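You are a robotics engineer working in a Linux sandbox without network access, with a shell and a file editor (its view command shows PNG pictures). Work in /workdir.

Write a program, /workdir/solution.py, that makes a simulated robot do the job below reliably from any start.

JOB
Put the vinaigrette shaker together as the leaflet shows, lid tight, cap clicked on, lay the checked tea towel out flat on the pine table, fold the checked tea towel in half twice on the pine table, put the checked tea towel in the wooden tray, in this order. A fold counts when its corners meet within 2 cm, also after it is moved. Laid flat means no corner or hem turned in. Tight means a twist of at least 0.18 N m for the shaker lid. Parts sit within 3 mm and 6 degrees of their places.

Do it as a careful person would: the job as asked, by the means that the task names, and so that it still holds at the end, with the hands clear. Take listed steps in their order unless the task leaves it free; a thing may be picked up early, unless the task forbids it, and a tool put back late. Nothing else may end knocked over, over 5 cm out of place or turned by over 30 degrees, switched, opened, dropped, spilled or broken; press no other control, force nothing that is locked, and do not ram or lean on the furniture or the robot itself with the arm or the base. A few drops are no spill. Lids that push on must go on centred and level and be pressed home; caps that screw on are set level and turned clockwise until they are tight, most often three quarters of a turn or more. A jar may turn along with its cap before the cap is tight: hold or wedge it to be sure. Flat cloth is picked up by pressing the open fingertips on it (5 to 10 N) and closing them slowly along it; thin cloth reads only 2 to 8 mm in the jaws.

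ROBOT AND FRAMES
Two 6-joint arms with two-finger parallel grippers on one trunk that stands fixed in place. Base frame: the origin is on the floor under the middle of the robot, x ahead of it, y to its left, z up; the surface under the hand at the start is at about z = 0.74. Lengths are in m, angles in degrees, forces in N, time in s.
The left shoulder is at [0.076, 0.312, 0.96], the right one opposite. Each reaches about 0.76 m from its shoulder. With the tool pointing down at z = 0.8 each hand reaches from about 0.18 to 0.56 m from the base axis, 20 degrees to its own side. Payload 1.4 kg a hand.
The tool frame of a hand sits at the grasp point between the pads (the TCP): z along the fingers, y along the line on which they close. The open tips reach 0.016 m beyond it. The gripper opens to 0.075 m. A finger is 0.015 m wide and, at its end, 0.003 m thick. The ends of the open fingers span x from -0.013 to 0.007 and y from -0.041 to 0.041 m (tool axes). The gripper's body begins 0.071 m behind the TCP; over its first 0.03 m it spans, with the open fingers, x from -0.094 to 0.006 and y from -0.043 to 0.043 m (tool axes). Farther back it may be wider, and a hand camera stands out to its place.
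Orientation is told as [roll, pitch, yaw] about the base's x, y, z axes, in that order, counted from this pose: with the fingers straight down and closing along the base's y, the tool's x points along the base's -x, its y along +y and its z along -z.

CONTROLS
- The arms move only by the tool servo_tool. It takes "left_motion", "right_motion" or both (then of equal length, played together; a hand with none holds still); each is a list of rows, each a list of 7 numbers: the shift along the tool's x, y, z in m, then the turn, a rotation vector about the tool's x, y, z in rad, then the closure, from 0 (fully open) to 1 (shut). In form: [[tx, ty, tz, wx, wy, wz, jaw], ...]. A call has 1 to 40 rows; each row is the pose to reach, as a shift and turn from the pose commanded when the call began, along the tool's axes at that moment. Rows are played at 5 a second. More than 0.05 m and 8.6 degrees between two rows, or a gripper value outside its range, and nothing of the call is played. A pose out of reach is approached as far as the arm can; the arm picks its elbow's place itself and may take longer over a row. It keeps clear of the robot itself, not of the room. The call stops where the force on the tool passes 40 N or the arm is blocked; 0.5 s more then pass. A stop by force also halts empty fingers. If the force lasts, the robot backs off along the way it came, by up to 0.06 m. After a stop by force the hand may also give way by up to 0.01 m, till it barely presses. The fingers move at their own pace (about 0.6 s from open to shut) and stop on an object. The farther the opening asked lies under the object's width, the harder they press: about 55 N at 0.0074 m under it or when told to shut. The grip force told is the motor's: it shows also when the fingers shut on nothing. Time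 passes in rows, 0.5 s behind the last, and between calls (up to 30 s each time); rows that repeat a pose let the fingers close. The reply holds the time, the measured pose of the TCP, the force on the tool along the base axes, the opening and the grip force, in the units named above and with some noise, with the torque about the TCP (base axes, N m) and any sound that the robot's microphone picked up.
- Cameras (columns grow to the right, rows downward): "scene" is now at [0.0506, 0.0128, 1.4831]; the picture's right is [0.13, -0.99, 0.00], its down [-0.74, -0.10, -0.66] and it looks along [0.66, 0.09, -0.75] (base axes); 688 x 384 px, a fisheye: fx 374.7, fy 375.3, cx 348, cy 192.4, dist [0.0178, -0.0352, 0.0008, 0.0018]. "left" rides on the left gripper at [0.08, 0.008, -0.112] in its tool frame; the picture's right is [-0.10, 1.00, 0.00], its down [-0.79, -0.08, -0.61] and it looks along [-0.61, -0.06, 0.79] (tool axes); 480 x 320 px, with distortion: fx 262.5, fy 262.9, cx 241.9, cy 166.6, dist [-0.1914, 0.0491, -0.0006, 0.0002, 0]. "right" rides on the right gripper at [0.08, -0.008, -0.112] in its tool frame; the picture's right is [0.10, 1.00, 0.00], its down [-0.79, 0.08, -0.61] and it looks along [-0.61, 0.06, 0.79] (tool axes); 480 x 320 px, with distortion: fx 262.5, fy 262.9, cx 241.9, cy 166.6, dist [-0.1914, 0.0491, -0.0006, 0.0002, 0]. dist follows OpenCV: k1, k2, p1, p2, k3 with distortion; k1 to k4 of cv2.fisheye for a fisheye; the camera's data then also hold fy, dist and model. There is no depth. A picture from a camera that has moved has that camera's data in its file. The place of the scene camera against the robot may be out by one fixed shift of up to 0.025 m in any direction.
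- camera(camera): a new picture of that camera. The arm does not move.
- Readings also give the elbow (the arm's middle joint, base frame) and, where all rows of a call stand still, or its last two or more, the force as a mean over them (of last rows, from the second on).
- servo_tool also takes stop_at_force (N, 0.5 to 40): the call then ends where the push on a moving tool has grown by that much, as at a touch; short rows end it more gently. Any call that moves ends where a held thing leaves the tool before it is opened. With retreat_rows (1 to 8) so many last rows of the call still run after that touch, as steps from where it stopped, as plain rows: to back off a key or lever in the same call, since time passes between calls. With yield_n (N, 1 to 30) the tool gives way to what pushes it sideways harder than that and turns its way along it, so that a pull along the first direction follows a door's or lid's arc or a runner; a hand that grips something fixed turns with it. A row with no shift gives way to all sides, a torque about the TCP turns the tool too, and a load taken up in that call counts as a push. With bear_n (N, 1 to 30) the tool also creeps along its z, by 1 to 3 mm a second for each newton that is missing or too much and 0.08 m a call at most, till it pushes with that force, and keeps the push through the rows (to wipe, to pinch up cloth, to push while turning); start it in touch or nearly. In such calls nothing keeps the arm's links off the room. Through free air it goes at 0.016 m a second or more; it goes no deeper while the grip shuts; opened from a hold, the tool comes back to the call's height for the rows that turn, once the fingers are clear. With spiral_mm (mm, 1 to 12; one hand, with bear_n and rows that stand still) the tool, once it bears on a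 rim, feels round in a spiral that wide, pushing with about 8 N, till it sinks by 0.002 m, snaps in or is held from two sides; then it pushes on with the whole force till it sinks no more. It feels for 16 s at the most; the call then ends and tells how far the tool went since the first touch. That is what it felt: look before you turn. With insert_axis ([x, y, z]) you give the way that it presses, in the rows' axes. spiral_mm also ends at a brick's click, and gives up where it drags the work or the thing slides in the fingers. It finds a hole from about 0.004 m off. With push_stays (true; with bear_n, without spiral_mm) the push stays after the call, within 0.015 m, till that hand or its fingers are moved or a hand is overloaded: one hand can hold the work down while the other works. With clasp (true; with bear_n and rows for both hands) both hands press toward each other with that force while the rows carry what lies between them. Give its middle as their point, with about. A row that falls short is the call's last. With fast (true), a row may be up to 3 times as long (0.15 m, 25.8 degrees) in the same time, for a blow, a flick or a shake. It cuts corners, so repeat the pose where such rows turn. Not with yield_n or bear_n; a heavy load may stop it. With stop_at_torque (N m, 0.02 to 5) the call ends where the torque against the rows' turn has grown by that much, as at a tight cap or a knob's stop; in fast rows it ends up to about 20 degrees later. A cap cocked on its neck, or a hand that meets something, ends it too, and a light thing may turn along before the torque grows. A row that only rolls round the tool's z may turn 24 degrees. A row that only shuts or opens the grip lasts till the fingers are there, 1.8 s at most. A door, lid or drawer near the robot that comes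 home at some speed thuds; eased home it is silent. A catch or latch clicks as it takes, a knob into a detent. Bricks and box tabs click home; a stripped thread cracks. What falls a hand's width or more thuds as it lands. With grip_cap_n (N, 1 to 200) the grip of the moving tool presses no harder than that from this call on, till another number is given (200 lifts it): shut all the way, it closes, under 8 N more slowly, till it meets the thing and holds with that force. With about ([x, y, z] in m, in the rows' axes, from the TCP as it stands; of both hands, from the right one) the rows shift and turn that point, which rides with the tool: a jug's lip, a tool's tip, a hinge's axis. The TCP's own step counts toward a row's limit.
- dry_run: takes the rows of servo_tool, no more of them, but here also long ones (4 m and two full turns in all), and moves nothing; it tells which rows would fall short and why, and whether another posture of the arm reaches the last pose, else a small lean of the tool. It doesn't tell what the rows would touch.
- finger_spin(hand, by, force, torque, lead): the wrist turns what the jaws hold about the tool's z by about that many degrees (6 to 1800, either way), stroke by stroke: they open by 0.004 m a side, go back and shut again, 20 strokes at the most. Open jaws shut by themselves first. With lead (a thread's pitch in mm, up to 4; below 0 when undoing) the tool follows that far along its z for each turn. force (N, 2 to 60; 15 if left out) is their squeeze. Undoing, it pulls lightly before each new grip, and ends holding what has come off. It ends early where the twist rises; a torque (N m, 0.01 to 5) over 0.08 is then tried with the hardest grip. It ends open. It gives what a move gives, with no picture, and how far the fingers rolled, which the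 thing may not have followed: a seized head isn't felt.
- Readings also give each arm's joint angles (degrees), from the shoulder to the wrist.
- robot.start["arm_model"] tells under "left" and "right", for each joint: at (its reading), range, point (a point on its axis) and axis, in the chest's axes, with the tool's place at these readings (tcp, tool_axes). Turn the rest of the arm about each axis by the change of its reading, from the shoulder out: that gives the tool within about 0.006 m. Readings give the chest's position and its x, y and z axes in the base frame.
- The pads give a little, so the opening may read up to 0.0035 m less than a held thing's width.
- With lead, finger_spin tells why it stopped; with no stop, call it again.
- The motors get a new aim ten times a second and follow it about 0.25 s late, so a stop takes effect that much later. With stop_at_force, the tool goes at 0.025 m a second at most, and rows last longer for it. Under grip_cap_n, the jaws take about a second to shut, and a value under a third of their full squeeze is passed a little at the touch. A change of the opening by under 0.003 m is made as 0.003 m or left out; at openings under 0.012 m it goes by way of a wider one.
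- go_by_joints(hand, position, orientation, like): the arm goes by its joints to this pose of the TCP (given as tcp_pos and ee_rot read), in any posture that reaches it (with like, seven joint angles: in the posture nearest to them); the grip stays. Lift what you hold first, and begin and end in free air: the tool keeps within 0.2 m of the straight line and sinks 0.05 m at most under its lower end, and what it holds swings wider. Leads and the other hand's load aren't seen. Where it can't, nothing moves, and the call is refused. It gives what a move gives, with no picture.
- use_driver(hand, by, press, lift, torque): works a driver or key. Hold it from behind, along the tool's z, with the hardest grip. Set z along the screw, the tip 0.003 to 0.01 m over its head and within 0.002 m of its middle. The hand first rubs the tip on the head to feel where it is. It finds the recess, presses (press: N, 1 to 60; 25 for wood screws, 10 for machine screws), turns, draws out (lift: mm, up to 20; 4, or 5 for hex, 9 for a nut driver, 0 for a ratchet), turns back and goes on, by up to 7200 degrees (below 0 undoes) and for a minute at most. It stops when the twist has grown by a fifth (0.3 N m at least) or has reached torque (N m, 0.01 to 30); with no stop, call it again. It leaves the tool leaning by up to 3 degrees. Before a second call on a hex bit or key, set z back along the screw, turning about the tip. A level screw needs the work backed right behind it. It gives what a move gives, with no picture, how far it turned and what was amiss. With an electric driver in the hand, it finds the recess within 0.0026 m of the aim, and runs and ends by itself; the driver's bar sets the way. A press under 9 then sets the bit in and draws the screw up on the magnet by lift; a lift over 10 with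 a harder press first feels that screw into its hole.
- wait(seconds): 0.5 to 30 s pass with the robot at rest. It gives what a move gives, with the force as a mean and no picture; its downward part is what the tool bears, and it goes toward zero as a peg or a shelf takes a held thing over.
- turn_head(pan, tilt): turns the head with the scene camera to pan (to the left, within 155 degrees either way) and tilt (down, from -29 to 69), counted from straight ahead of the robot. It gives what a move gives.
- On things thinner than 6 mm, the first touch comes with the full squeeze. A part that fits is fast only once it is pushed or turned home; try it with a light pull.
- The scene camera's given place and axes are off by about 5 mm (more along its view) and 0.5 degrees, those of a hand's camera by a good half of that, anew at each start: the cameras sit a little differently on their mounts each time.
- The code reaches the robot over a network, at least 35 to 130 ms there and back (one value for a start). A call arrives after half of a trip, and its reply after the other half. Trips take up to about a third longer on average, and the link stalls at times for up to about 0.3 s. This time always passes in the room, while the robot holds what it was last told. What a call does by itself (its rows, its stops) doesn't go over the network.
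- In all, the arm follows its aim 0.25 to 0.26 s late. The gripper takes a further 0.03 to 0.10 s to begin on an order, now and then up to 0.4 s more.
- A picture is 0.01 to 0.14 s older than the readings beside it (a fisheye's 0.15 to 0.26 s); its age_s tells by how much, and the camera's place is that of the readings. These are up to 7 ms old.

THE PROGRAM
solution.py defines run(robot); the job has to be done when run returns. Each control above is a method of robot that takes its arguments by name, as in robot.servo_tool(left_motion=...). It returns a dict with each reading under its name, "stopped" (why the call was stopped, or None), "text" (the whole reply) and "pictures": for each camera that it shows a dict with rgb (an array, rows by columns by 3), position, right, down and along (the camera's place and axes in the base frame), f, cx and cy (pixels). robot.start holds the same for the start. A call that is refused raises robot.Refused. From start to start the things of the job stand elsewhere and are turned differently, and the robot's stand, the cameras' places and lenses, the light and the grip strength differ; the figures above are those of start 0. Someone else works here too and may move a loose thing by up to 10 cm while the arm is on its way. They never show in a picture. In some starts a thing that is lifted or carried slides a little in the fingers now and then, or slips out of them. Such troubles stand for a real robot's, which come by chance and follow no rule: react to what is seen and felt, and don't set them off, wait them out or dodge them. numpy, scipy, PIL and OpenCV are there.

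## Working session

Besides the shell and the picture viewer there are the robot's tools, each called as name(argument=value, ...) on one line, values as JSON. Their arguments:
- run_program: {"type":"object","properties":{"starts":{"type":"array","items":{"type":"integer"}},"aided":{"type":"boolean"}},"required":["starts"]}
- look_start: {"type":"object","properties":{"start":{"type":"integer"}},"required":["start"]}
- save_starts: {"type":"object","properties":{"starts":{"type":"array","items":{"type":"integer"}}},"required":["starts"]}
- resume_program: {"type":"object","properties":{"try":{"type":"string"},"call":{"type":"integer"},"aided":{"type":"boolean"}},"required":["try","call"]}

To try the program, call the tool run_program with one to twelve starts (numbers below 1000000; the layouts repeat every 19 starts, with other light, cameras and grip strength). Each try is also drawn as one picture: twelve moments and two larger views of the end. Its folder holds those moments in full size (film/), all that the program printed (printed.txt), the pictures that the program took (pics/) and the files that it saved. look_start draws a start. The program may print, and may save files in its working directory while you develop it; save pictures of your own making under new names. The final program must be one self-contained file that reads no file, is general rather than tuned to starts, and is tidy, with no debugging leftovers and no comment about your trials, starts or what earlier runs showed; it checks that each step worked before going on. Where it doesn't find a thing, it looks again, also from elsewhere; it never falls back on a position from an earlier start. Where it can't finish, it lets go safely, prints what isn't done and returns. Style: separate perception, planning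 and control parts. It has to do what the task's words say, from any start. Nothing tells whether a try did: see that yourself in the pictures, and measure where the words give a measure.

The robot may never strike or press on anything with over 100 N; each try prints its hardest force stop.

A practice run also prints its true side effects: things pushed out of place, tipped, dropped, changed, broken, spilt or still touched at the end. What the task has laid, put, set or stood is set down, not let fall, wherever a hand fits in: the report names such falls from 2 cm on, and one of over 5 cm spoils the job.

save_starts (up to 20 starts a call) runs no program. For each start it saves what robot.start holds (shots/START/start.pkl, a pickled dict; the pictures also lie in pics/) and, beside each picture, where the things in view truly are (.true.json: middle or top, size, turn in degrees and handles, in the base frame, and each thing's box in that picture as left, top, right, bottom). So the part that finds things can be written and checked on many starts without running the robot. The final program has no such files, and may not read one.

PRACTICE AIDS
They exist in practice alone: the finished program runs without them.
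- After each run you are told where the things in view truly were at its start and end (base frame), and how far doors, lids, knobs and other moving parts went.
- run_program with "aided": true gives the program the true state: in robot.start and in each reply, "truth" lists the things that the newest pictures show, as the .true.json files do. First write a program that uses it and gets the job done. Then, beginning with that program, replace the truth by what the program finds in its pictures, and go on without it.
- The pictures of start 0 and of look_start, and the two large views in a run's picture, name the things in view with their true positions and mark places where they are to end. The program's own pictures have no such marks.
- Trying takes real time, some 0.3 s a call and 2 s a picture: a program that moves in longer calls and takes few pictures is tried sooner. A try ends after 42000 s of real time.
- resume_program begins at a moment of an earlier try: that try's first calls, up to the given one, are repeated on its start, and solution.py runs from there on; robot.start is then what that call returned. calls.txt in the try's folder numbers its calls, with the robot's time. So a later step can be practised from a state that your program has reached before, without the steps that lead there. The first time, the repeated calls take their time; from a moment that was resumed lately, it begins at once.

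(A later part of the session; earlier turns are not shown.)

View /workdir/view/a.png

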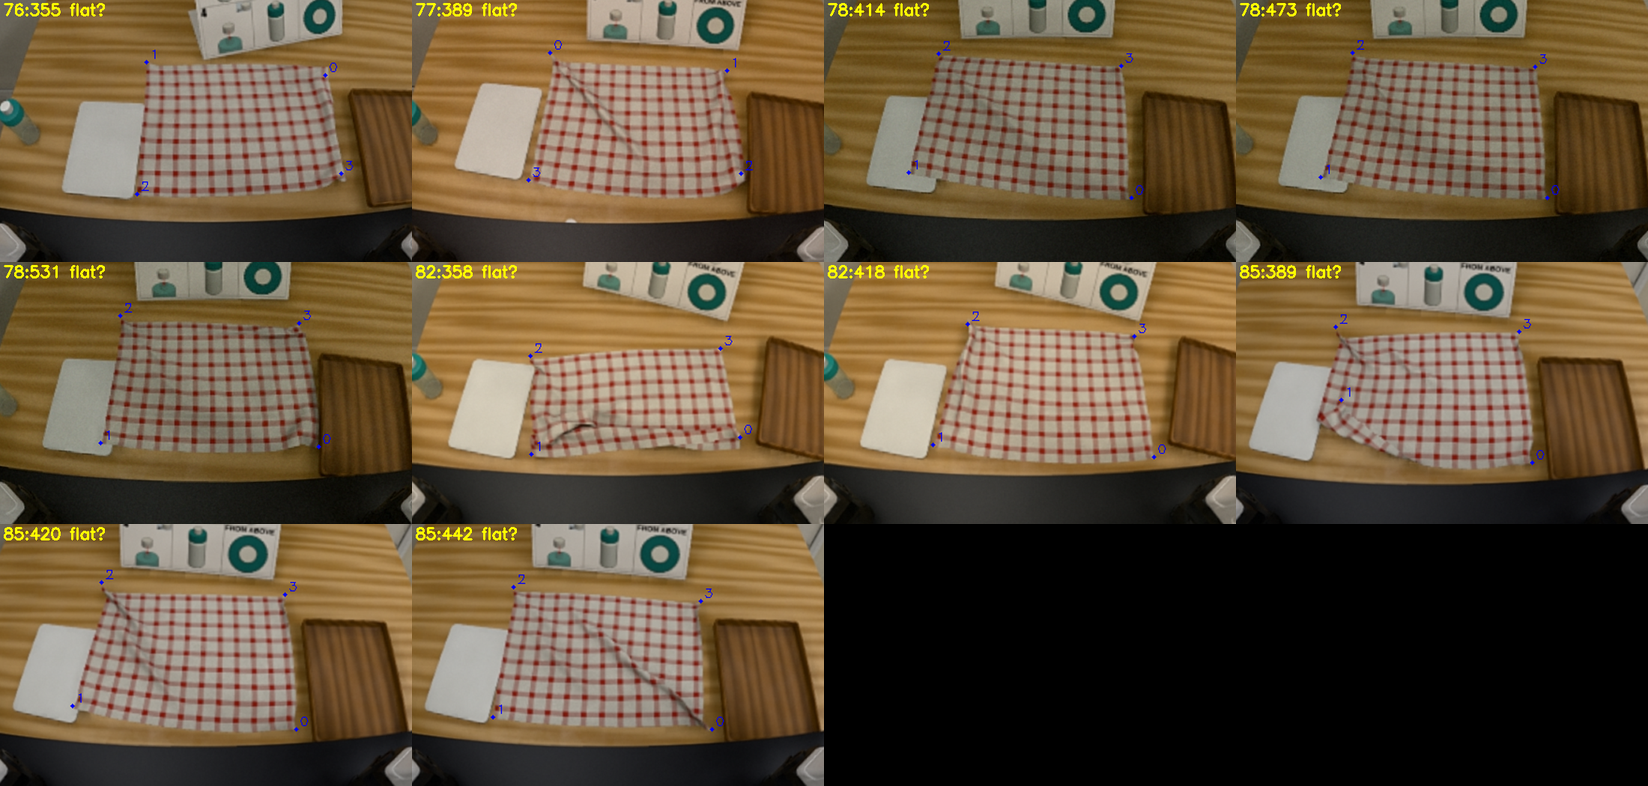

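```bash
cd /workdir/dev; python3 w2.py 103 hang 4 0.7; cp ../view/a.png ../view/b.png; python3 w2.py 103 drawn 6 0.5; cd ../runs; for r in 103_start{76,77,78,82,85}; do echo $r; grep -E "hang|laid" $r/trace.txt | cut -c1-190; done
```

```text
7
30
103_start76
[349] hang [[189, -304, 343], [189, 172, 364], [210, 157, 25], [232, -294, 61]] []
[355] laid 0 open 0.93 top 0.76 [ 0.561 -0.308  0.741] [0.594 0.17  0.744] [0.242 0.164 0.741] [ 0.283 -0.299  0.741]
[382] laid 1 open 0.19 top 0.817 [ 0.303 -0.327  0.779] [ 0.174 -0.119  0.75 ] [ 0.219 -0.12   0.741] [ 0.301 -0.318  0.746]
[398] laid 2 open 0.2 top 0.819 [ 0.312 -0.284  0.746] [ 0.174 -0.119  0.75 ] [ 0.219 -0.12   0.741] [ 0.302 -0.318  0.746]
103_start77
[284] laid 0 open 0.44 top 0.785 [ 0.291 -0.084  0.743] [0.528 0.144 0.748] [0.292 0.096 0.741] [ 0.499 -0.306  0.741]
[383] hang [[202, 208, 369], [182, -256, 355], [219, -273, 37], [181, 212, 44]] []
[389] laid 1 open 0.9 top 0.765 [0.608 0.154 0.762] [ 0.56  -0.306  0.758] [ 0.286 -0.301  0.741] [0.271 0.175 0.75 ]
[422] laid 2 open 0.69 top 0.773 [0.587 0.124 0.748] [ 0.401 -0.287  0.768] [ 0.24  -0.291  0.741] [0.328 0.174 0.754]
103_start78
[408] hang [[159, -201, 26], [174, 288, 32], [208, 277, 318], [188, -187, 353]] []
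[414] laid 0 open 0.97 top 0.756 [ 0.225 -0.204  0.748] [0.277 0.28  0.753] [0.615 0.257 0.741] [ 0.579 -0.228  0.741]
[467] hang [[185, -194, 26], [176, 297, 44], [215, 270, 366], [192, -186, 347]] []
[473] laid 1 open 0.97 top 0.754 [ 0.226 -0.215  0.745] [0.268 0.279 0.748] [0.611 0.251 0.749] [ 0.576 -0.233  0.741]
[525] hang [[199, -232, 70], [203, 255, 30], [201, 280, 366], [211, -181, 338]] []
[531] laid 2 open 0.93 top 0.762 [ 0.255 -0.236  0.742] [0.261 0.24  0.75 ] [0.605 0.238 0.754] [ 0.593 -0.234  0.741]
103_start82
[358] laid 0 open 0.7 top 0.775 [ 0.252 -0.288  0.773] [0.224 0.167 0.76 ] [0.476 0.197 0.754] [ 0.502 -0.285  0.75 ]
[412] hang [[191, -286, 48], [180, 198, 54], [188, 169, 347], [181, -268, 357]] []
[418] laid 1 open 0.92 top 0.77 [ 0.214 -0.297  0.747] [0.248 0.195 0.748] [0.583 0.143 0.741] [ 0.535 -0.294  0.758]
[472] laid 2 open 0.66 top 0.777 [ 0.232 -0.306  0.758] [0.288 0.177 0.741] [0.491 0.105 0.741] [ 0.454 -0.306  0.752]
103_start85
[389] laid 0 open 0.89 top 0.769 [ 0.224 -0.215  0.745] [0.368 0.21  0.755] [0.574 0.254 0.757] [ 0.57  -0.223  0.745]
[414] hang [[172, -212, 35], [185, 273, 37], [201, 270, 366], [190, -212, 349]] []
[420] laid 1 open 0.95 top 0.762 [ 0.214 -0.213  0.744] [0.26  0.275 0.752] [0.594 0.252 0.762] [ 0.566 -0.229  0.749]
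[442] laid 2 open 0.91 top 0.766 [ 0.209 -0.218  0.762] [0.239 0.256 0.741] [0.588 0.254 0.75 ] [ 0.544 -0.234  0.749]
```

View /workdir/view/b.png

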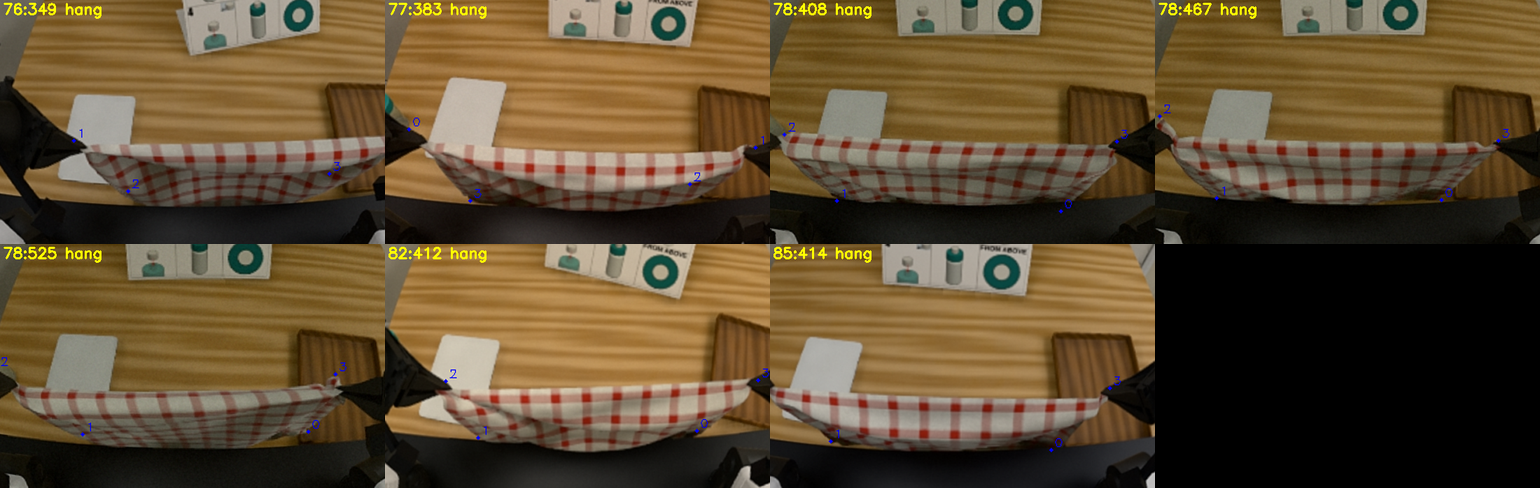

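View /workdir/view/a.png

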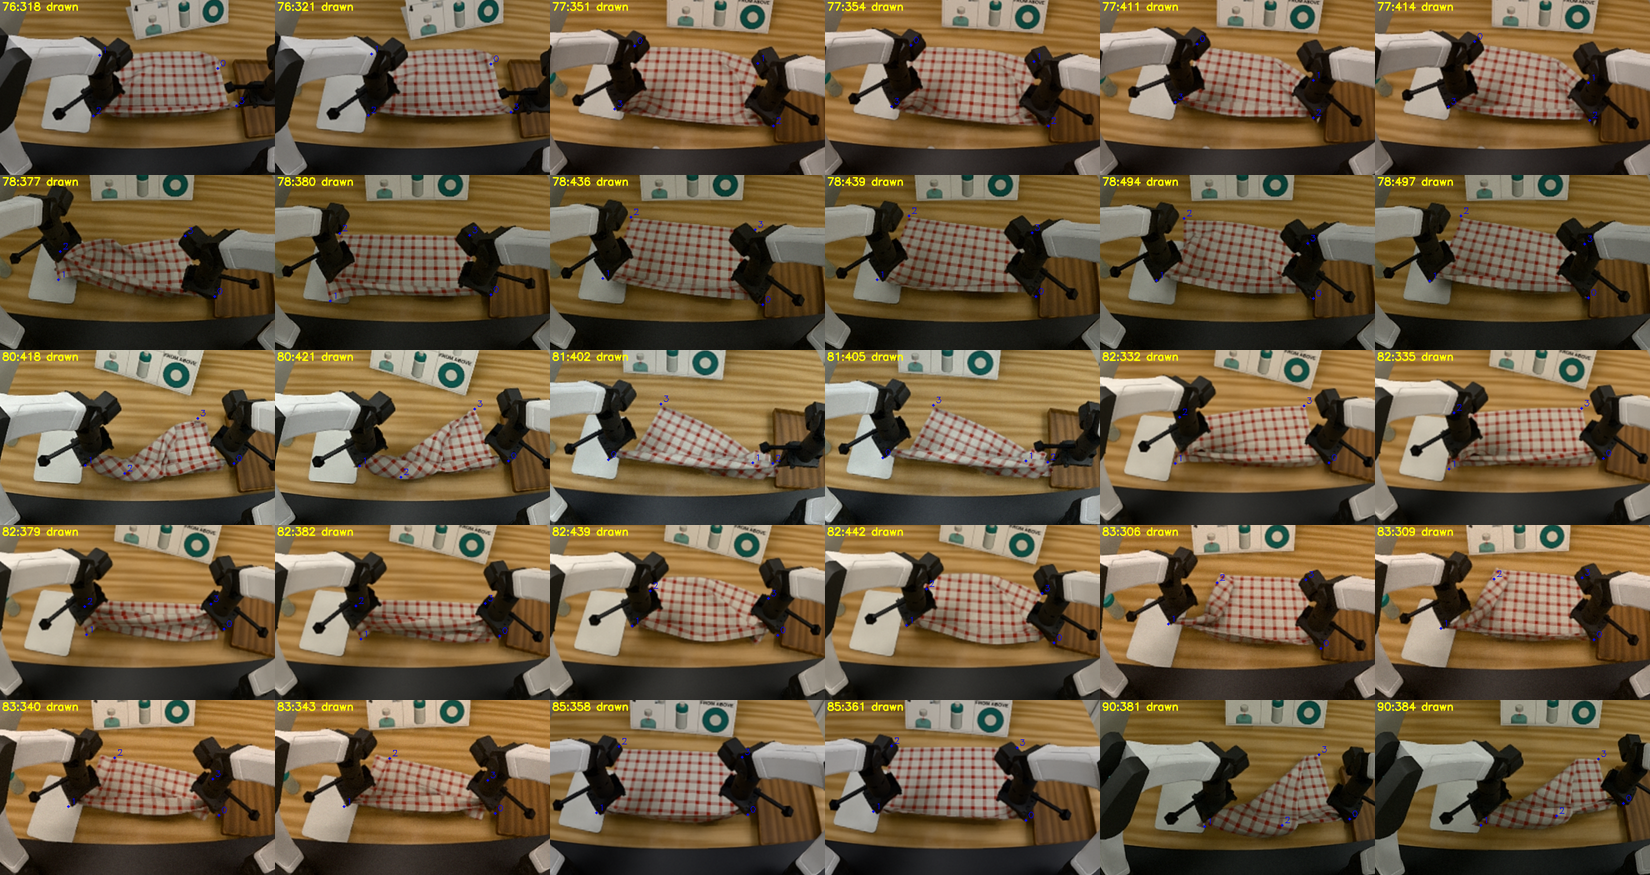

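```bash
cd /workdir/dev; cat > a1.py <<'E'
from env import *
import glob
for d in sorted(glob.glob('/workdir/runs/103_*'))[:8]:
    r=d.split('/')[-1]; L=load_log(r)
    for l in L['lines']:
        if ' stretched ' not in l: continue
        n=int(l[1:l.index(']')]); w=l.split(); k=round((float(w[3])-float(w[2]))/0.016)+1
        out=[]
        for c in L['calls'][n-1-k:n-1][-6:]:
            R=c[2]; dd=np.array(R['left_tcp_pos'])-R['right_tcp_pos']
            f=lambda h:np.array(R.get(h+'_mean force',R[h+'_force']))
            out.append(f"{norm(dd)*1000:.0f}({-f('left')@unit(dd):.1f},{f('right')@unit(dd):.1f})")
        print(r[9:],n,k,' '.join(out))
E
python3 a1.py
```

```text
76 293 14 531(1.4,1.2) 545(1.5,1.3) 562(1.6,0.8) 575(1.1,1.3) 588(1.6,1.8) 601(2.3,1.8)
76 315 4 419(-1.0,-0.1) 431(0.2,0.4) 444(0.9,0.4) 454(1.2,1.0)
76 347 5 435(-0.8,-1.3) 453(0.8,1.0) 465(1.2,0.0) 474(2.0,0.4) 480(4.1,2.9)
77 275 1 439(0.0,0.9)
77 325 13 497(1.5,-0.6) 511(1.9,-0.3) 521(2.1,0.9) 535(2.7,1.4) 547(3.3,2.1) 559(4.3,3.7)
77 348 4 435(0.3,0.0) 443(-0.4,1.6) 458(1.5,2.0) 465(3.2,2.7)
77 381 4 423(-0.6,0.1) 442(1.3,1.0) 449(1.6,1.4) 458(2.4,2.9)
77 408 2 431(0.3,0.1) 442(2.4,1.6)
78 351 12 468(1.8,0.1) 485(2.6,1.7) 498(2.8,2.2) 511(3.5,2.4) 525(4.0,3.4) 534(5.6,4.6)
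78 374 5 430(0.2,-0.9) 445(0.6,1.3) 455(0.9,0.7) 472(0.7,0.3) 481(1.7,2.9)
78 406 4 446(-0.1,-0.6) 463(2.7,0.6) 469(4.7,3.3) 474(7.0,6.0)
78 433 3 439(0.1,-0.4) 456(1.6,0.9) 459(2.7,1.7)
78 465 3 445(0.6,1.5) 453(3.5,1.6) 458(5.6,2.9)
78 491 2 460(-0.0,-0.0) 467(0.3,0.4)
78 523 3 440(2.2,0.1) 449(2.8,0.5) 455(5.8,5.0)
79 314 1 373(0.4,1.2)
80 354 9 415(1.4,0.2) 429(1.4,1.0) 445(1.4,0.3) 459(1.8,1.3) 472(2.0,0.5) 483(3.2,0.8)
80 394 1 416(0.4,-0.6)
80 415 3 430(0.4,-0.1) 439(1.6,0.3) 450(1.9,0.4)
80 458 1 433(0.1,-0.5)
81 375 11 462(1.2,1.7) 480(1.1,0.3) 493(0.9,-0.2) 505(1.5,0.9) 517(1.5,1.8) 526(3.5,2.1)
81 399 5 467(-0.4,0.6) 481(-0.0,1.0) 495(0.7,1.4) 507(1.2,0.9) 516(1.5,1.3)
82 306 14 468(1.3,0.4) 481(1.6,-0.1) 494(1.8,0.7) 508(2.3,0.4) 520(3.1,1.0) 529(3.9,2.6)
82 329 5 418(-0.4,-0.4) 429(2.0,0.0) 443(1.2,0.5) 456(1.6,0.4) 465(2.9,1.6)
82 376 2 433(0.5,0.1) 448(2.7,1.2)
82 410 4 414(-0.3,1.6) 428(3.1,1.8) 432(5.1,3.7) 436(6.6,4.6)
82 436 1 444(-0.5,-0.3)
83 280 11 477(1.3,0.8) 492(1.4,1.4) 505(2.0,1.3) 518(2.4,1.4) 529(2.9,0.8) 541(3.7,2.7)
83 303 5 416(0.2,-0.7) 434(1.2,0.8) 452(0.9,1.0) 462(1.2,0.6) 469(2.7,2.5)
83 337 4 420(-0.5,-0.4) 430(0.7,1.1) 439(0.9,1.1) 444(2.7,2.7)
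83 379 1 369(-0.2,-0.8)
```

```bash
cd /workdir/runs; for r in 103_*; do grep -B4 "no hold" $r/trace.txt | grep -vE "settle|hem " | cut -c1-200 | sed "s/^/${r:9} /"; done; grep -h " pressed " 103_start7[678]/trace.txt | head -12
```

```text
76 [390] pressed [([-5, -14, 34], (28.3))]
76 [393] pinched [('right', 0.0, 2, 3, 'holds c3 at [-27.   2.  -8.]')]
76 [393] TROUBLE the right hand has no hold on the towel
79 [275] pressed [([0, 3, 0], (6.1))]
79 [278] pinched [('left', 0.0007, -112, 40, 'holds c1 at [ 3. 13. -6.]')]
79 [278] carry 0.207 [(9, 9, -70, 0), (42, 42, -112, 0)]
79 [279] carry 0.19 [(38, 24, -93, 0), (25, 25, -90, 0)]
79 [280] TROUBLE the left hand has no hold on the towel
82 [349] pressed [([-3, 3, -2], (6.2)), ([0, -1, 3], (7.0))]
82 [353] pinched [('left', 0.0, 44, 2, 'holds c2 at [21. 10.  7.]'), ('right', 0.0, -46, 3, 'holds c3 at [15. 10.  5.]')]
82 [353] TROUBLE the left hand has no hold on the towel
82 --
82 [457] pressed [([-2, 2, -1], (7.4)), ([1, 0, 4], (8.6))]
82 [458]    > stopped in row 6 (left hand): the held thing left the tool; the commanded pose is now the measured one
82 [459]    > stopped in row 2 (left hand): the held thing left the tool; the commanded pose is now the measured one
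82 [463] pinched [('left', 0.004, 36, 1, 'holds c2 at [-20.  -2.  -5.]'), ('right', 0.0, -75, 2, 'holds c3 at [ 3. 10.  5.]')]
82 [463] TROUBLE the right hand has no hold on the towel
85 [376] pressed [([-3, 0, -1], (7.4)), ([-2, 0, 0], (6.8))]
85 [380] pinched [('left', 0.0025, 42, 7, 'holds c2 at [21. 16. 16.]'), ('right', 0.0, -52, 8, 'holds c3 at [-2.  5. -3.]')]
85 [380] TROUBLE the right hand has no hold on the towel
85 --
85 [429] pressed [([1, 1, 0], (7.9)), ([1, 2, 9], (7.6))]
85 [433] pinched [('left', 0.0, -59, 8, 'holds c1 at [-34.   6.  -9.]'), ('right', 0.0025, 41, 40, 'holds c0 at [-10. -15.   5.]')]
85 [433] TROUBLE the left hand has no hold on the towel
92 [283] pressed [([-2, 2, 4], (8.6))]
92 [286] pinched [('right', 0.0, 0, 39, 'holds c1 at [-34.  13. -12.]')]
92 [286] TROUBLE the right hand has no hold on the towel
92 --
92 [297] pressed [([-2, 2, 4], (8.1))]
92 [300] pinched [('right', 0.0, 0, 41, 'holds c1 at [-34.   6. -21.]')]
92 [300] TROUBLE the right hand has no hold on the towel
[262] pressed [([-3, 3, 6], (8.8))]
[273] pressed [([-3, 2, -1], (7.4))]
[305] pressed [([0, 2, 0], (7.7))]
[335] pressed [([-3, 2, -3], (6.2)), ([0, 0, 4], (7.9))]
[362] pressed [([-4, 2, -3], (7.5)), ([1, 0, 4], (9.5))]
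[390] pressed [([-5, -14, 34], (28.3))]
[256] pressed [([0, -1, 2], (6.3))]
[267] pressed [([-1, 1, 2], (8.0))]
[292] pressed [([-5, -2, 0], (6.2))]
[305] pressed [([1, 1, 4], (6.8))]
[338] pressed [([0, 1, 5], (6.1))]
[370] pressed [([2, -2, 2], (6.8)), ([-1, 6, 2], (6.8))]
```

```bash
cd /workdir/dev; cat > a2.py <<'E'
from env import *
ims=[]
for r,n in (('103_start78',473),('096_start62',405),('103_start85',420)):
    L=load_log(r); st=unplain(pickle.loads(L['states'][[k for k in L['states']][-1]][1])); layout=st[2][0]
    v=[v for v in L['views'] if v.fisheye and v.call<=n+1][-1]
    c=Cloth(v,layout); S=Sheet(c,0); print(r,v.call,mm(S.size),mm(S.weave.weft.min(0)-S.middle),mm(S.weave.weft.max(0)-S.middle),mm(S.middle%0.04))
    g=Grid((0.18,0.66),(S.at(0,0)[1]-0.29,S.at(0,0)[1]+0.29),0.001); im=v.from_above(v.rgb,g,CLOTH_LEVEL).astype(np.uint8).copy()
    for p in c.checks: cv2.circle(im,tuple(int(x) for x in g.cells(p[None])[0][::-1]),2,(0,0,255),-1)
    ims.append(im[::-1,::-1])
show(ims,3,0.9)
E
python3 a2.py
```

```text
103_start78 473 [367, 504] [-155, -235] [165, 245] [35, 35]
096_start62 406 [365, 502] [-154, -234] [166, 246] [34, 34]
103_start85 420 [365, 503] [-154, -234] [166, 246] [34, 34]
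```

View /workdir/view/a.png

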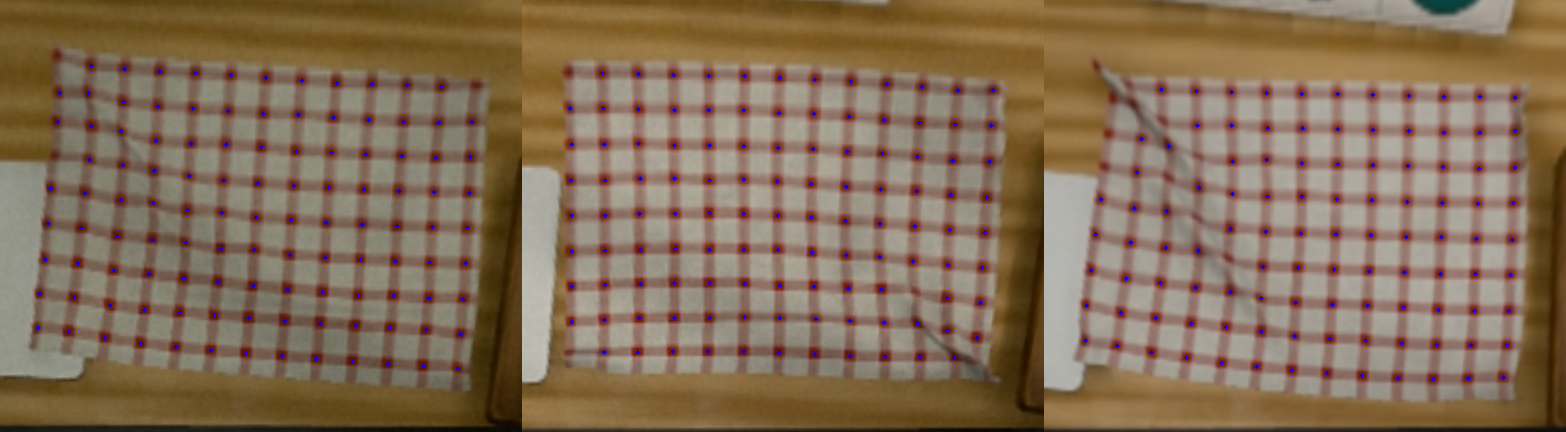

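```bash
cd /workdir/dev; python3 w2.py 103 trailed 6 0.5; cd ../runs; for r in 103_start{79,81,88,90}; do grep -A3 " trailed " $r/trace.txt | grep -vE "settle|pressed|carry" | cut -c1-150 | sed "s/^/${r:9} /"; done; grep -B5 "fell short" 103_start88/trace.txt | cut -c1-250
```

```text
24
79 [268] trailed (array([ 0.422, -0.12 ,  0.74 ]), {1: [4, 2, 1]})
79 [270] corner left 90 (88, [4, 1, 0], {1: [0, 1, 1]})
79 --
79 [301] trailed (array([ 0.366, -0.114,  0.74 ]), {2: [-8, 2, 11]})
79 [303] corner left 90 (81, [-5, -4, 0], {2: [-3, 6, 11]})
79 --
79 [336] trailed (array([ 0.328, -0.336,  0.74 ]), {3: [14, -12, 2]})
79 [336] TROUBLE a corner of the towel is out of reach
79 [343] laid 2 open 0.16 top 0.827 [ 0.393 -0.307  0.741] [ 0.375 -0.299  0.741] [ 0.419 -0.411  0.746] [ 0.339 -0.302  0.742]
79 [343]              ~~~~~^^^^^^^^^^^^^^^^^^^^^^^^^^^^^^^^^^^^^
81 [304] trailed (array([ 0.437, -0.17 ,  0.74 ]), {1: [-49, 1, 2]})
81 [306] corner left 90 None
81 [306] TROUBLE the towel is not where it was
81 [316] laid 0 open 0.16 top 0.822 [ 0.306 -0.233  0.741] [ 0.388 -0.169  0.743] [ 0.366 -0.307  0.744] [ 0.409 -0.224  0.761]
81 --
81 [329] trailed (array([ 0.346, -0.27 ,  0.74 ]), {0: [21, -4, 1]})
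81 [329] TROUBLE a corner of the towel is out of reach
81 [336] laid 1 open 0.16 top 0.803 [ 0.361 -0.279  0.741] [ 0.385 -0.337  0.747] [ 0.463 -0.207  0.743] [ 0.272 -0.376  0.747]
81 [338] corner right 90 (92, [2, 11, 0], {2: [-27, 48, 3]})
81 --
81 [350] trailed (array([ 0.286, -0.146,  0.74 ]), {3: [-18, 0, 1]})
81 [352] corner left 90 (93, [-25, -7, 0], {3: [7, 7, 1]})
88 [332] trailed (array([ 0.329, -0.204,  0.74 ]), {1: [-15, -21, 2]})
88 [334] corner left 90 (180, [3, -13, 0], {1: [-18, -8, 2]})
88 --
88 [379] trailed (array([ 0.329, -0.06 ,  0.74 ]), {2: [-3, -29, 1]})
88 [381] corner left 90 (180, [-14, -8, 0], {2: [10, -21, 1]})
88 --
88 [428] trailed (array([ 0.426, -0.196,  0.74 ]), {2: [-4, -1, 5]})
88 [430] corner left 90 None
88 [430] TROUBLE the towel is not where it was
88 [440] laid 2 open 0.13 top 0.819 [ 0.328 -0.241  0.75 ] [ 0.473 -0.31   0.741] [ 0.422 -0.196  0.741] [ 0.415 -0.239  0.765]
90 [330] trailed (array([ 0.342, -0.104,  0.74 ]), {1: [9, -25, 1]})
90 [332] corner left 90 (180, [-1, -8, 0], {1: [9, -17, 1]})
90 --
90 [403] trailed (array([ 0.408, -0.116,  0.74 ]), {})
90 [405] corner left 90 (180, [0, -11, 0], {1: [-2, -50, 17]})
90 --
90 [447] trailed (array([ 0.424, -0.384,  0.74 ]), {})
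90 [447] TROUBLE a corner of the towel is out of reach
90 [454] laid 2 open 0.11 top 1.024 [ 0.355 -0.417  0.784] [ 0.41  -0.474  0.791] [ 0.368 -0.362  0.756] [ 0.36  -0.446  0.748]
90 [454]              ~~~~~^^^^^^^^^^^^^^^^^^^^^^^^^^^^^^^^^^^^^
[353] carry 0.272 [(32, 32, -88, 0), (36, 36, -95, 0)]
[354] carry 0.282 [(33, 33, -88, 0), (36, 36, -95, 0)]
[356] stretched 0.3022 0.4622 0.4543 open 0.13 top 1.158 [ 0.271 -0.242  0.844] [0.206 0.217 0.961] [0.257 0.079 0.978] [ 0.294 -0.288  1.132]
[356] carry 0.227 [(27, 5, -88, 0), (32, 5, -95, 0)]
[357]    > right hand out of reach, approached as far as the arm can: row 17 (row 17: joint 4 at its end (1 is at the shoulder); short by 0.016 m and 0.0 degrees)
[357] TROUBLE the arm fell short of its way
```

View /workdir/view/a.png

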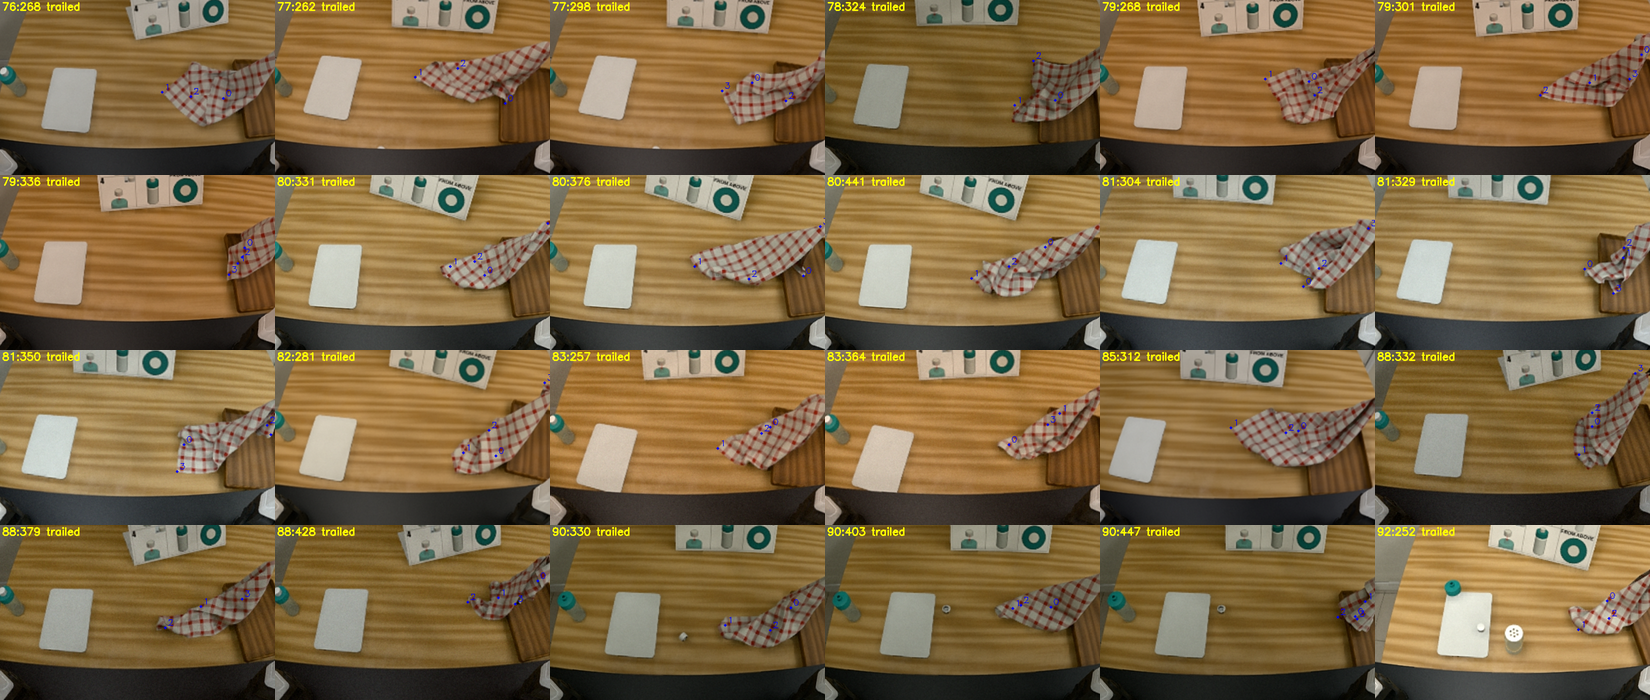

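```bash
cd /workdir/dev; cat zz.sh z.py; awk '/checkpoint done/{f=1} f' ../runs/103_start88/trace.txt | grep -vE "settle|carry" | cut -c1-170 | head -20; ./zz.sh 103_start88 313 5 0.6
```

```text
#!/bin/bash
# zz.sh RUN FIRST cols scale
cd /workdir/dev; python3 z.py $1:$(python3 -c "
from env import *
print('+'.join(str(v.call) for v in load_log('$1')['views'][$2:]))") ${3:-4} ${4:-0.6}
"""z.py RUN:call[,RUN:call...] cols : zoomed views"""
from env import *
from v9 import mark
ims=[]; logs={}
for a in sys.argv[1].split(','):
    r,calls=a.split(':'); L=load_log(r)
    for v in L['views']:
        if str(v.call) in calls.split('+'):
            ims.append(cv2.resize(mark(v)[110:350,170:530] if v.fisheye else mark(v)[0:240,60:420],(600,400),interpolation=cv2.INTER_CUBIC))
show(ims,int(sys.argv[2]),float(sys.argv[3]) if len(sys.argv)>3 else 1.0)
[319] checkpoint done
[322] corner right 90 (76, [11, -1, 0], {})
[326] pressed [([-2, 1, 2], (8.8))]
[329] pinched [('right', 0.0023, -17, 42, 'holds c3 at [ -3.  36. -12.]')]
[332] trailed (array([ 0.329, -0.204,  0.74 ]), {1: [-15, -21, 2]})
[334] corner left 90 (180, [3, -13, 0], {1: [-18, -8, 2]})
[339] pressed [([1, -1, 6], (6.9))]
[342] pinched [('left', 0.002, -85, 42, 'holds c1 at [  1.  18. -15.]')]
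[356] stretched 0.3022 0.4622 0.4543 open 0.13 top 1.158 [ 0.271 -0.242  0.844] [0.206 0.217 0.961] [0.257 0.079 0.978] [ 0.294 -0.288  1.132]
[357]    > right hand out of reach, approached as far as the arm can: row 17 (row 17: joint 4 at its end (1 is at the shoulder); short by 0.016 m and 0.0 degrees)
[357] TROUBLE the arm fell short of its way
[364] laid 0 open 0.32 top 0.782 [ 0.579 -0.287  0.741] [0.444 0.176 0.749] [0.562 0.07  0.761] [ 0.525 -0.26   0.749]
[366] corner right 90 (83, [0, -11, 0], {0: [-29, -3, 1]})
[373] pressed [([-2, 3, 3], (8.4))]
[376] pinched [('right', 0.003, -38, 24, 'holds c0 at [2. 1. 4.]')]
[379] trailed (array([ 0.329, -0.06 ,  0.74 ]), {2: [-3, -29, 1]})
[381] corner left 90 (180, [-14, -8, 0], {2: [10, -21, 1]})
[387] pressed [([-1, -1, 4], (8.4))]
[390] pinched [('left', 0.004, -60, 9, 'holds c2 at [ 6. -3. -7.]')]
[404] stretched 0.4017 0.5617 0.5479 open 0.12 top 1.139 [ 0.263 -0.332  1.132] [0.257 0.059 0.881] [0.225 0.204 1.102] [ 0.24  -0.138  0.917]Traceback (most recent call last):
  File "/workdir/dev/z.py", line 10, in <module>
    show(ims,int(sys.argv[2]),float(sys.argv[3]) if len(sys.argv)>3 else 1.0)
    ~~~~^^^^^^^^^^^^^^^^^^^^^^^^^^^^^^^^^^^^^^^^^^^^^^^^^^^^^^^^^^^^^^^^^^^^^
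  File "/workdir/dev/env.py", line 6, in show
    def show(ims,cols=2,scale=1.0,out='/workdir/view/a.png'): mont.mont([np.ascontiguousarray(i) for i in ims],out,cols,scale)
                                                              ~~~~~~~~~^^^^^^^^^^^^^^^^^^^^^^^^^^^^^^^^^^^^^^^^^^^^^^^^^^^^^^^
  File "/workdir/dev/mont.py", line 12, in mont
    w=max(i.width for i in ims); h=max(i.height for i in ims); rows=-(-len(ims)//cols)
ValueError: max() iterable argument is empty
```

View /workdir/view/a.png

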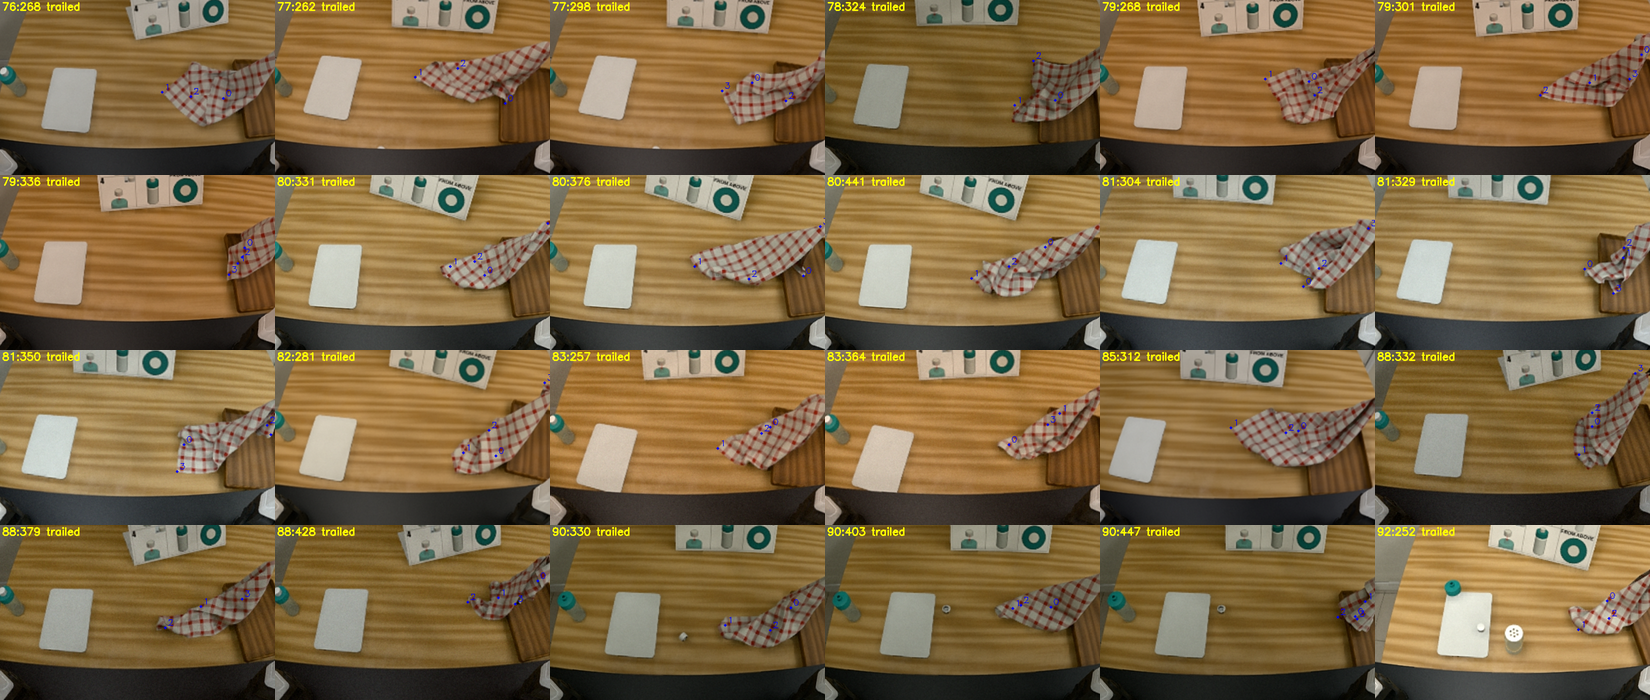

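```bash
cd /workdir/dev; cat > z2.py <<'E'
"""z2.py RUN FROM TO cols scale : all views between two calls (scene whole)"""
from env import *
from v9 import mark
L=load_log(sys.argv[1]); ims=[]
for v in L['views']:
    if int(sys.argv[2])<=v.call<=int(sys.argv[3]):
        im=cv2.resize(mark(v)[30:370,90:600] if v.fisheye else mark(v),(510,340),interpolation=cv2.INTER_CUBIC); cv2.putText(im,str(v.call),(4,20),0,0.7,(255,255,0),2); ims.append(im)
show(ims,int(sys.argv[4]),float(sys.argv[5]))
E
python3 z2.py 103_start88 319 430 5 0.62
```

```text
(no output)
```

View /workdir/view/a.png

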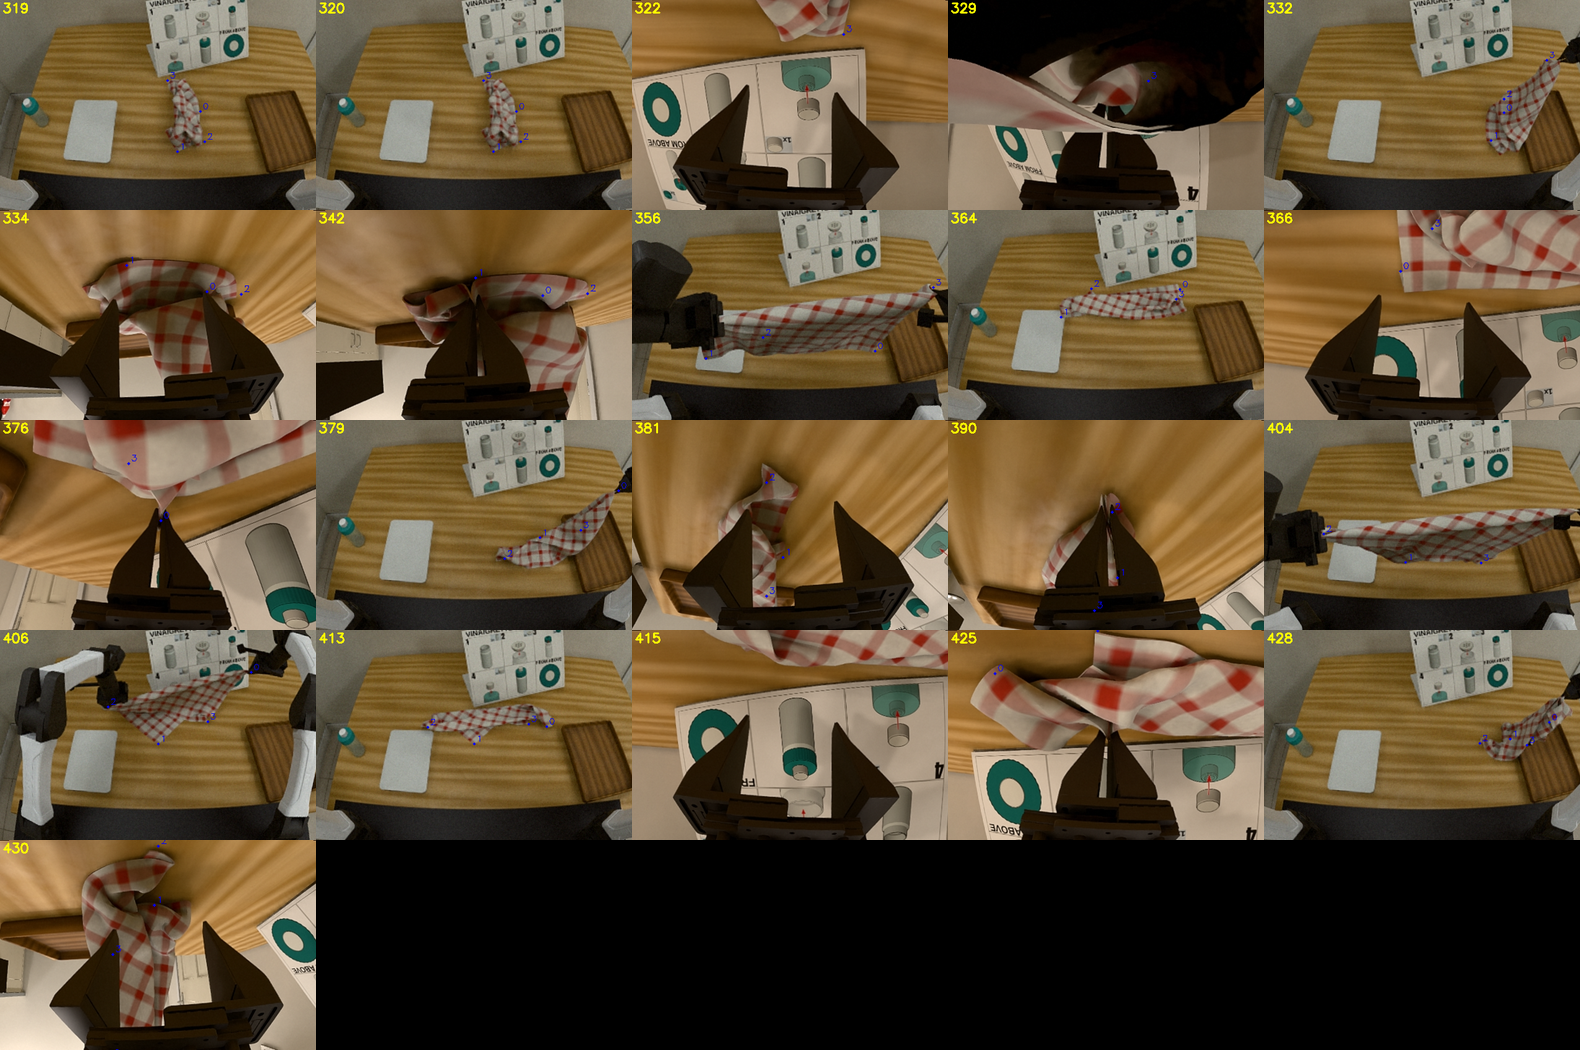

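```bash
cd /workdir/dev; grep -h "out of reach, app" ../runs/103_*/trace.txt | cut -c1-220; cat > a3.py <<'E'
from env import *
L=load_log('103_start88'); ch=Chain(-1)
for n in (354,355,357,403,405):
    name,a,R=L['calls'][n-1]; print(n,name,R['right_tcp_pos'],R['right_ee_rot'],R['right_joint angles'],R['right_force'],len(a.get('right_motion',[])))
E
python3 a3.py; sed -n '/^\[40[3-7]\]/p' ../runs/103_start88/trace.txt | cut -c1-200
```

```text
[357]    > right hand out of reach, approached as far as the arm can: row 17 (row 17: joint 4 at its end (1 is at the shoulder); short by 0.016 m and 0.0 degrees)
354 servo_tool [0.2707, -0.269, 1.1519] [51.9, 1.9, -92.6] [-7.7, -47.4, 0.0, 111.7, 63.9, 84.8, 88.3] [0.1, 3.1, -1.9] 3
355 servo_tool [0.2709, -0.2779, 1.1496] [51.4, -0.3, -94.3] [-8.4, -47.1, 0.0, 111.4, 64.4, 86.9, 87.2] [-0.5, 0.2, -3.2] 3
357 servo_tool [0.6159, -0.2605, 1.0083] [22.6, 4.5, -91.5] [-1.7, 57.5, 0.0, 16.7, 83.1, 85.8, 91.6] [-1.1, 0.7, -0.6] 21
403 servo_tool [0.263, -0.3214, 1.1321] [42.4, -8.7, -101.7] [-14.6, -41.9, 0.0, 106.9, 72.0, 94.5, 82.0] [-1.0, 5.1, -2.2] 3
405 servo_tool [0.6148, -0.3203, 0.9289] [15.8, 8.3, -95.4] [-9.3, 57.9, 0.0, 34.0, 72.7, 81.0, 88.5] [-4.1, 2.2, -1.1] 21
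[404] stretched 0.4017 0.5617 0.5479 open 0.12 top 1.139 [ 0.263 -0.332  1.132] [0.257 0.059 0.881] [0.225 0.204 1.102] [ 0.24  -0.138  0.917]
[404] carry 0.318 [(30, 5, -88, 0), (34, 6, -95, 0)]
[406] shown 13 None
[406] TROUBLE no corner of the towel shows
```

```bash
cd /workdir/dev; cat > a3.py <<'E'
from env import *
L=load_log(sys.argv[1]); h=sys.argv[2]; ch=Chain(1 if h=='left' else -1)
st=unplain(pickle.loads(L['states']['done'][1])); n0=L['states']['done'][0]; arm=st[0][h=='right']; cmd=ch.forward(arm.aim)
def meas(R): return Pose(vec(R[h+'_tcp_pos']),Rotation.from_euler('xyz',R[h+'_ee_rot'],degrees=True).as_matrix()@FINGERS_DOWN)
for n in range(n0+1,int(sys.argv[4])):
    name,a,R=L['calls'][n-1]
    if h+'_motion' not in a: continue
    r=a[h+'_motion'][-1]; cmd=cmd.then(Pose(vec(r[:3]),rotation(np.degrees(r[3:6])))); M=meas(R)
    if n>=int(sys.argv[3]): print(n,len(a[h+'_motion']),M.p,mm(cmd.p-M.p),rotvec_of(cmd.R@M.R.T).round(0),ch.inverse(M).round(0),ch.inverse(cmd).round(0) if ch.inverse(cmd) is not None else None,R['stopped'])
    if R['stopped']: cmd=M
E
python3 a3.py 103_start88 right 328 358
```

```text
328 4 [ 0.567 -0.074  0.758] [-4, -4, 3] [-1. -0. -1.] [ 29.  56.  79.  11. -25.  36.] [ 29.  55.  81.  11. -26.  36.] None
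330 37 [0.403 0.057 1.375] [-9, 1, 14] [ 2. -3.  1.] [42. 21. 26. 42.  7. 17.] [43. 19. 29. 39.  7. 16.] None
331 32 [ 0.448 -0.396  1.026] [-2, -8, -5] [-1.  1. -1.] [-26.  20.  74.  70.  19.  44.] [-26.  21.  74.  70.  17.  44.] None
343 7 [ 0.491 -0.372  1.067] [0, -3, -8] [-1.  2. -2.] [-21.  24.  62.  71.  18.  53.] [-20.  25.  61.  72.  16.  54.] None
344 17 [ 0.336 -0.191  1.158] [0, 3, -2] [ 1.  1. -1.] [  2. -23.  98.  67.  21. 104.] [  3. -23.  99.  66.  20. 105.] None
345 7 [ 0.246 -0.198  1.131] [4, -1, -4] [-1.  0. -1.] [  2. -51. 120.  63.  19. 107.] [  4. -51. 121.  62.  16. 109.] None
346 4 [ 0.269 -0.217  1.146] [0, -1, 2] [-2. -0. -0.] [  6. -46. 114.  63.   6. 102.] [  8. -46. 112.  64.   3. 101.] None
347 3 [ 0.27  -0.223  1.145] [-1, -3, 3] [-2. -0. -1.] [  5. -46. 113.  63.   5. 100.] [  7. -46. 112.  64.   2. 100.] None
348 3 [ 0.27  -0.23   1.146] [-1, -3, 1] [-2. -0. -1.] [  4. -47. 113.  63.   4.  99.] [  5. -47. 113.  64.   1.  98.] None
349 3 [ 0.27  -0.237  1.146] [-1, -4, 1] [-2. -0. -1.] [  3. -47. 113.  63.   3.  97.] [  4. -47. 113.  64.   1.  97.] None
350 3 [ 0.269 -0.244  1.153] [-1, -4, 3] [-2. -0. -1.] [  1. -48. 113.  63.   3.  96.] [  2. -48. 112.  64.   0.  95.] None
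351 3 [ 0.27  -0.253  1.152] [-2, -3, 4] [-2. -1. -0.] [ -1. -48. 113.  63.   3.  94.] [ -0. -48. 112.  64.   0.  93.] None
352 3 [ 0.271 -0.262  1.152] [-2, -1, 4] [-1. -0. -0.] [ -4. -48. 113.  63.   3.  92.] [ -2. -48. 111.  64.   1.  91.] None
353 3 [ 0.271 -0.268  1.152] [0, -2, 2] [-2.  0. -0.] [ -6. -48. 112.  63.   4.  90.] [ -5. -47. 111.  64.   1.  90.] None
354 3 [ 0.271 -0.269  1.152] [0, -3, 3] [-2.  0. -0.] [ -8. -47. 112.  64.   5.  88.] [ -7. -47. 111.  64.   3.  88.] None
355 3 [ 0.271 -0.278  1.15 ] [1, -7, 4] [-3.  0. -2.] [ -8. -47. 111.  64.   3.  87.] [ -7. -47. 110.  65.  -1.  87.] None
357 21 [ 0.616 -0.261  1.008] [36, -6, -42] [-2.  1. -2.] [-2. 58. 15. 84.  4. 92.] None None
```

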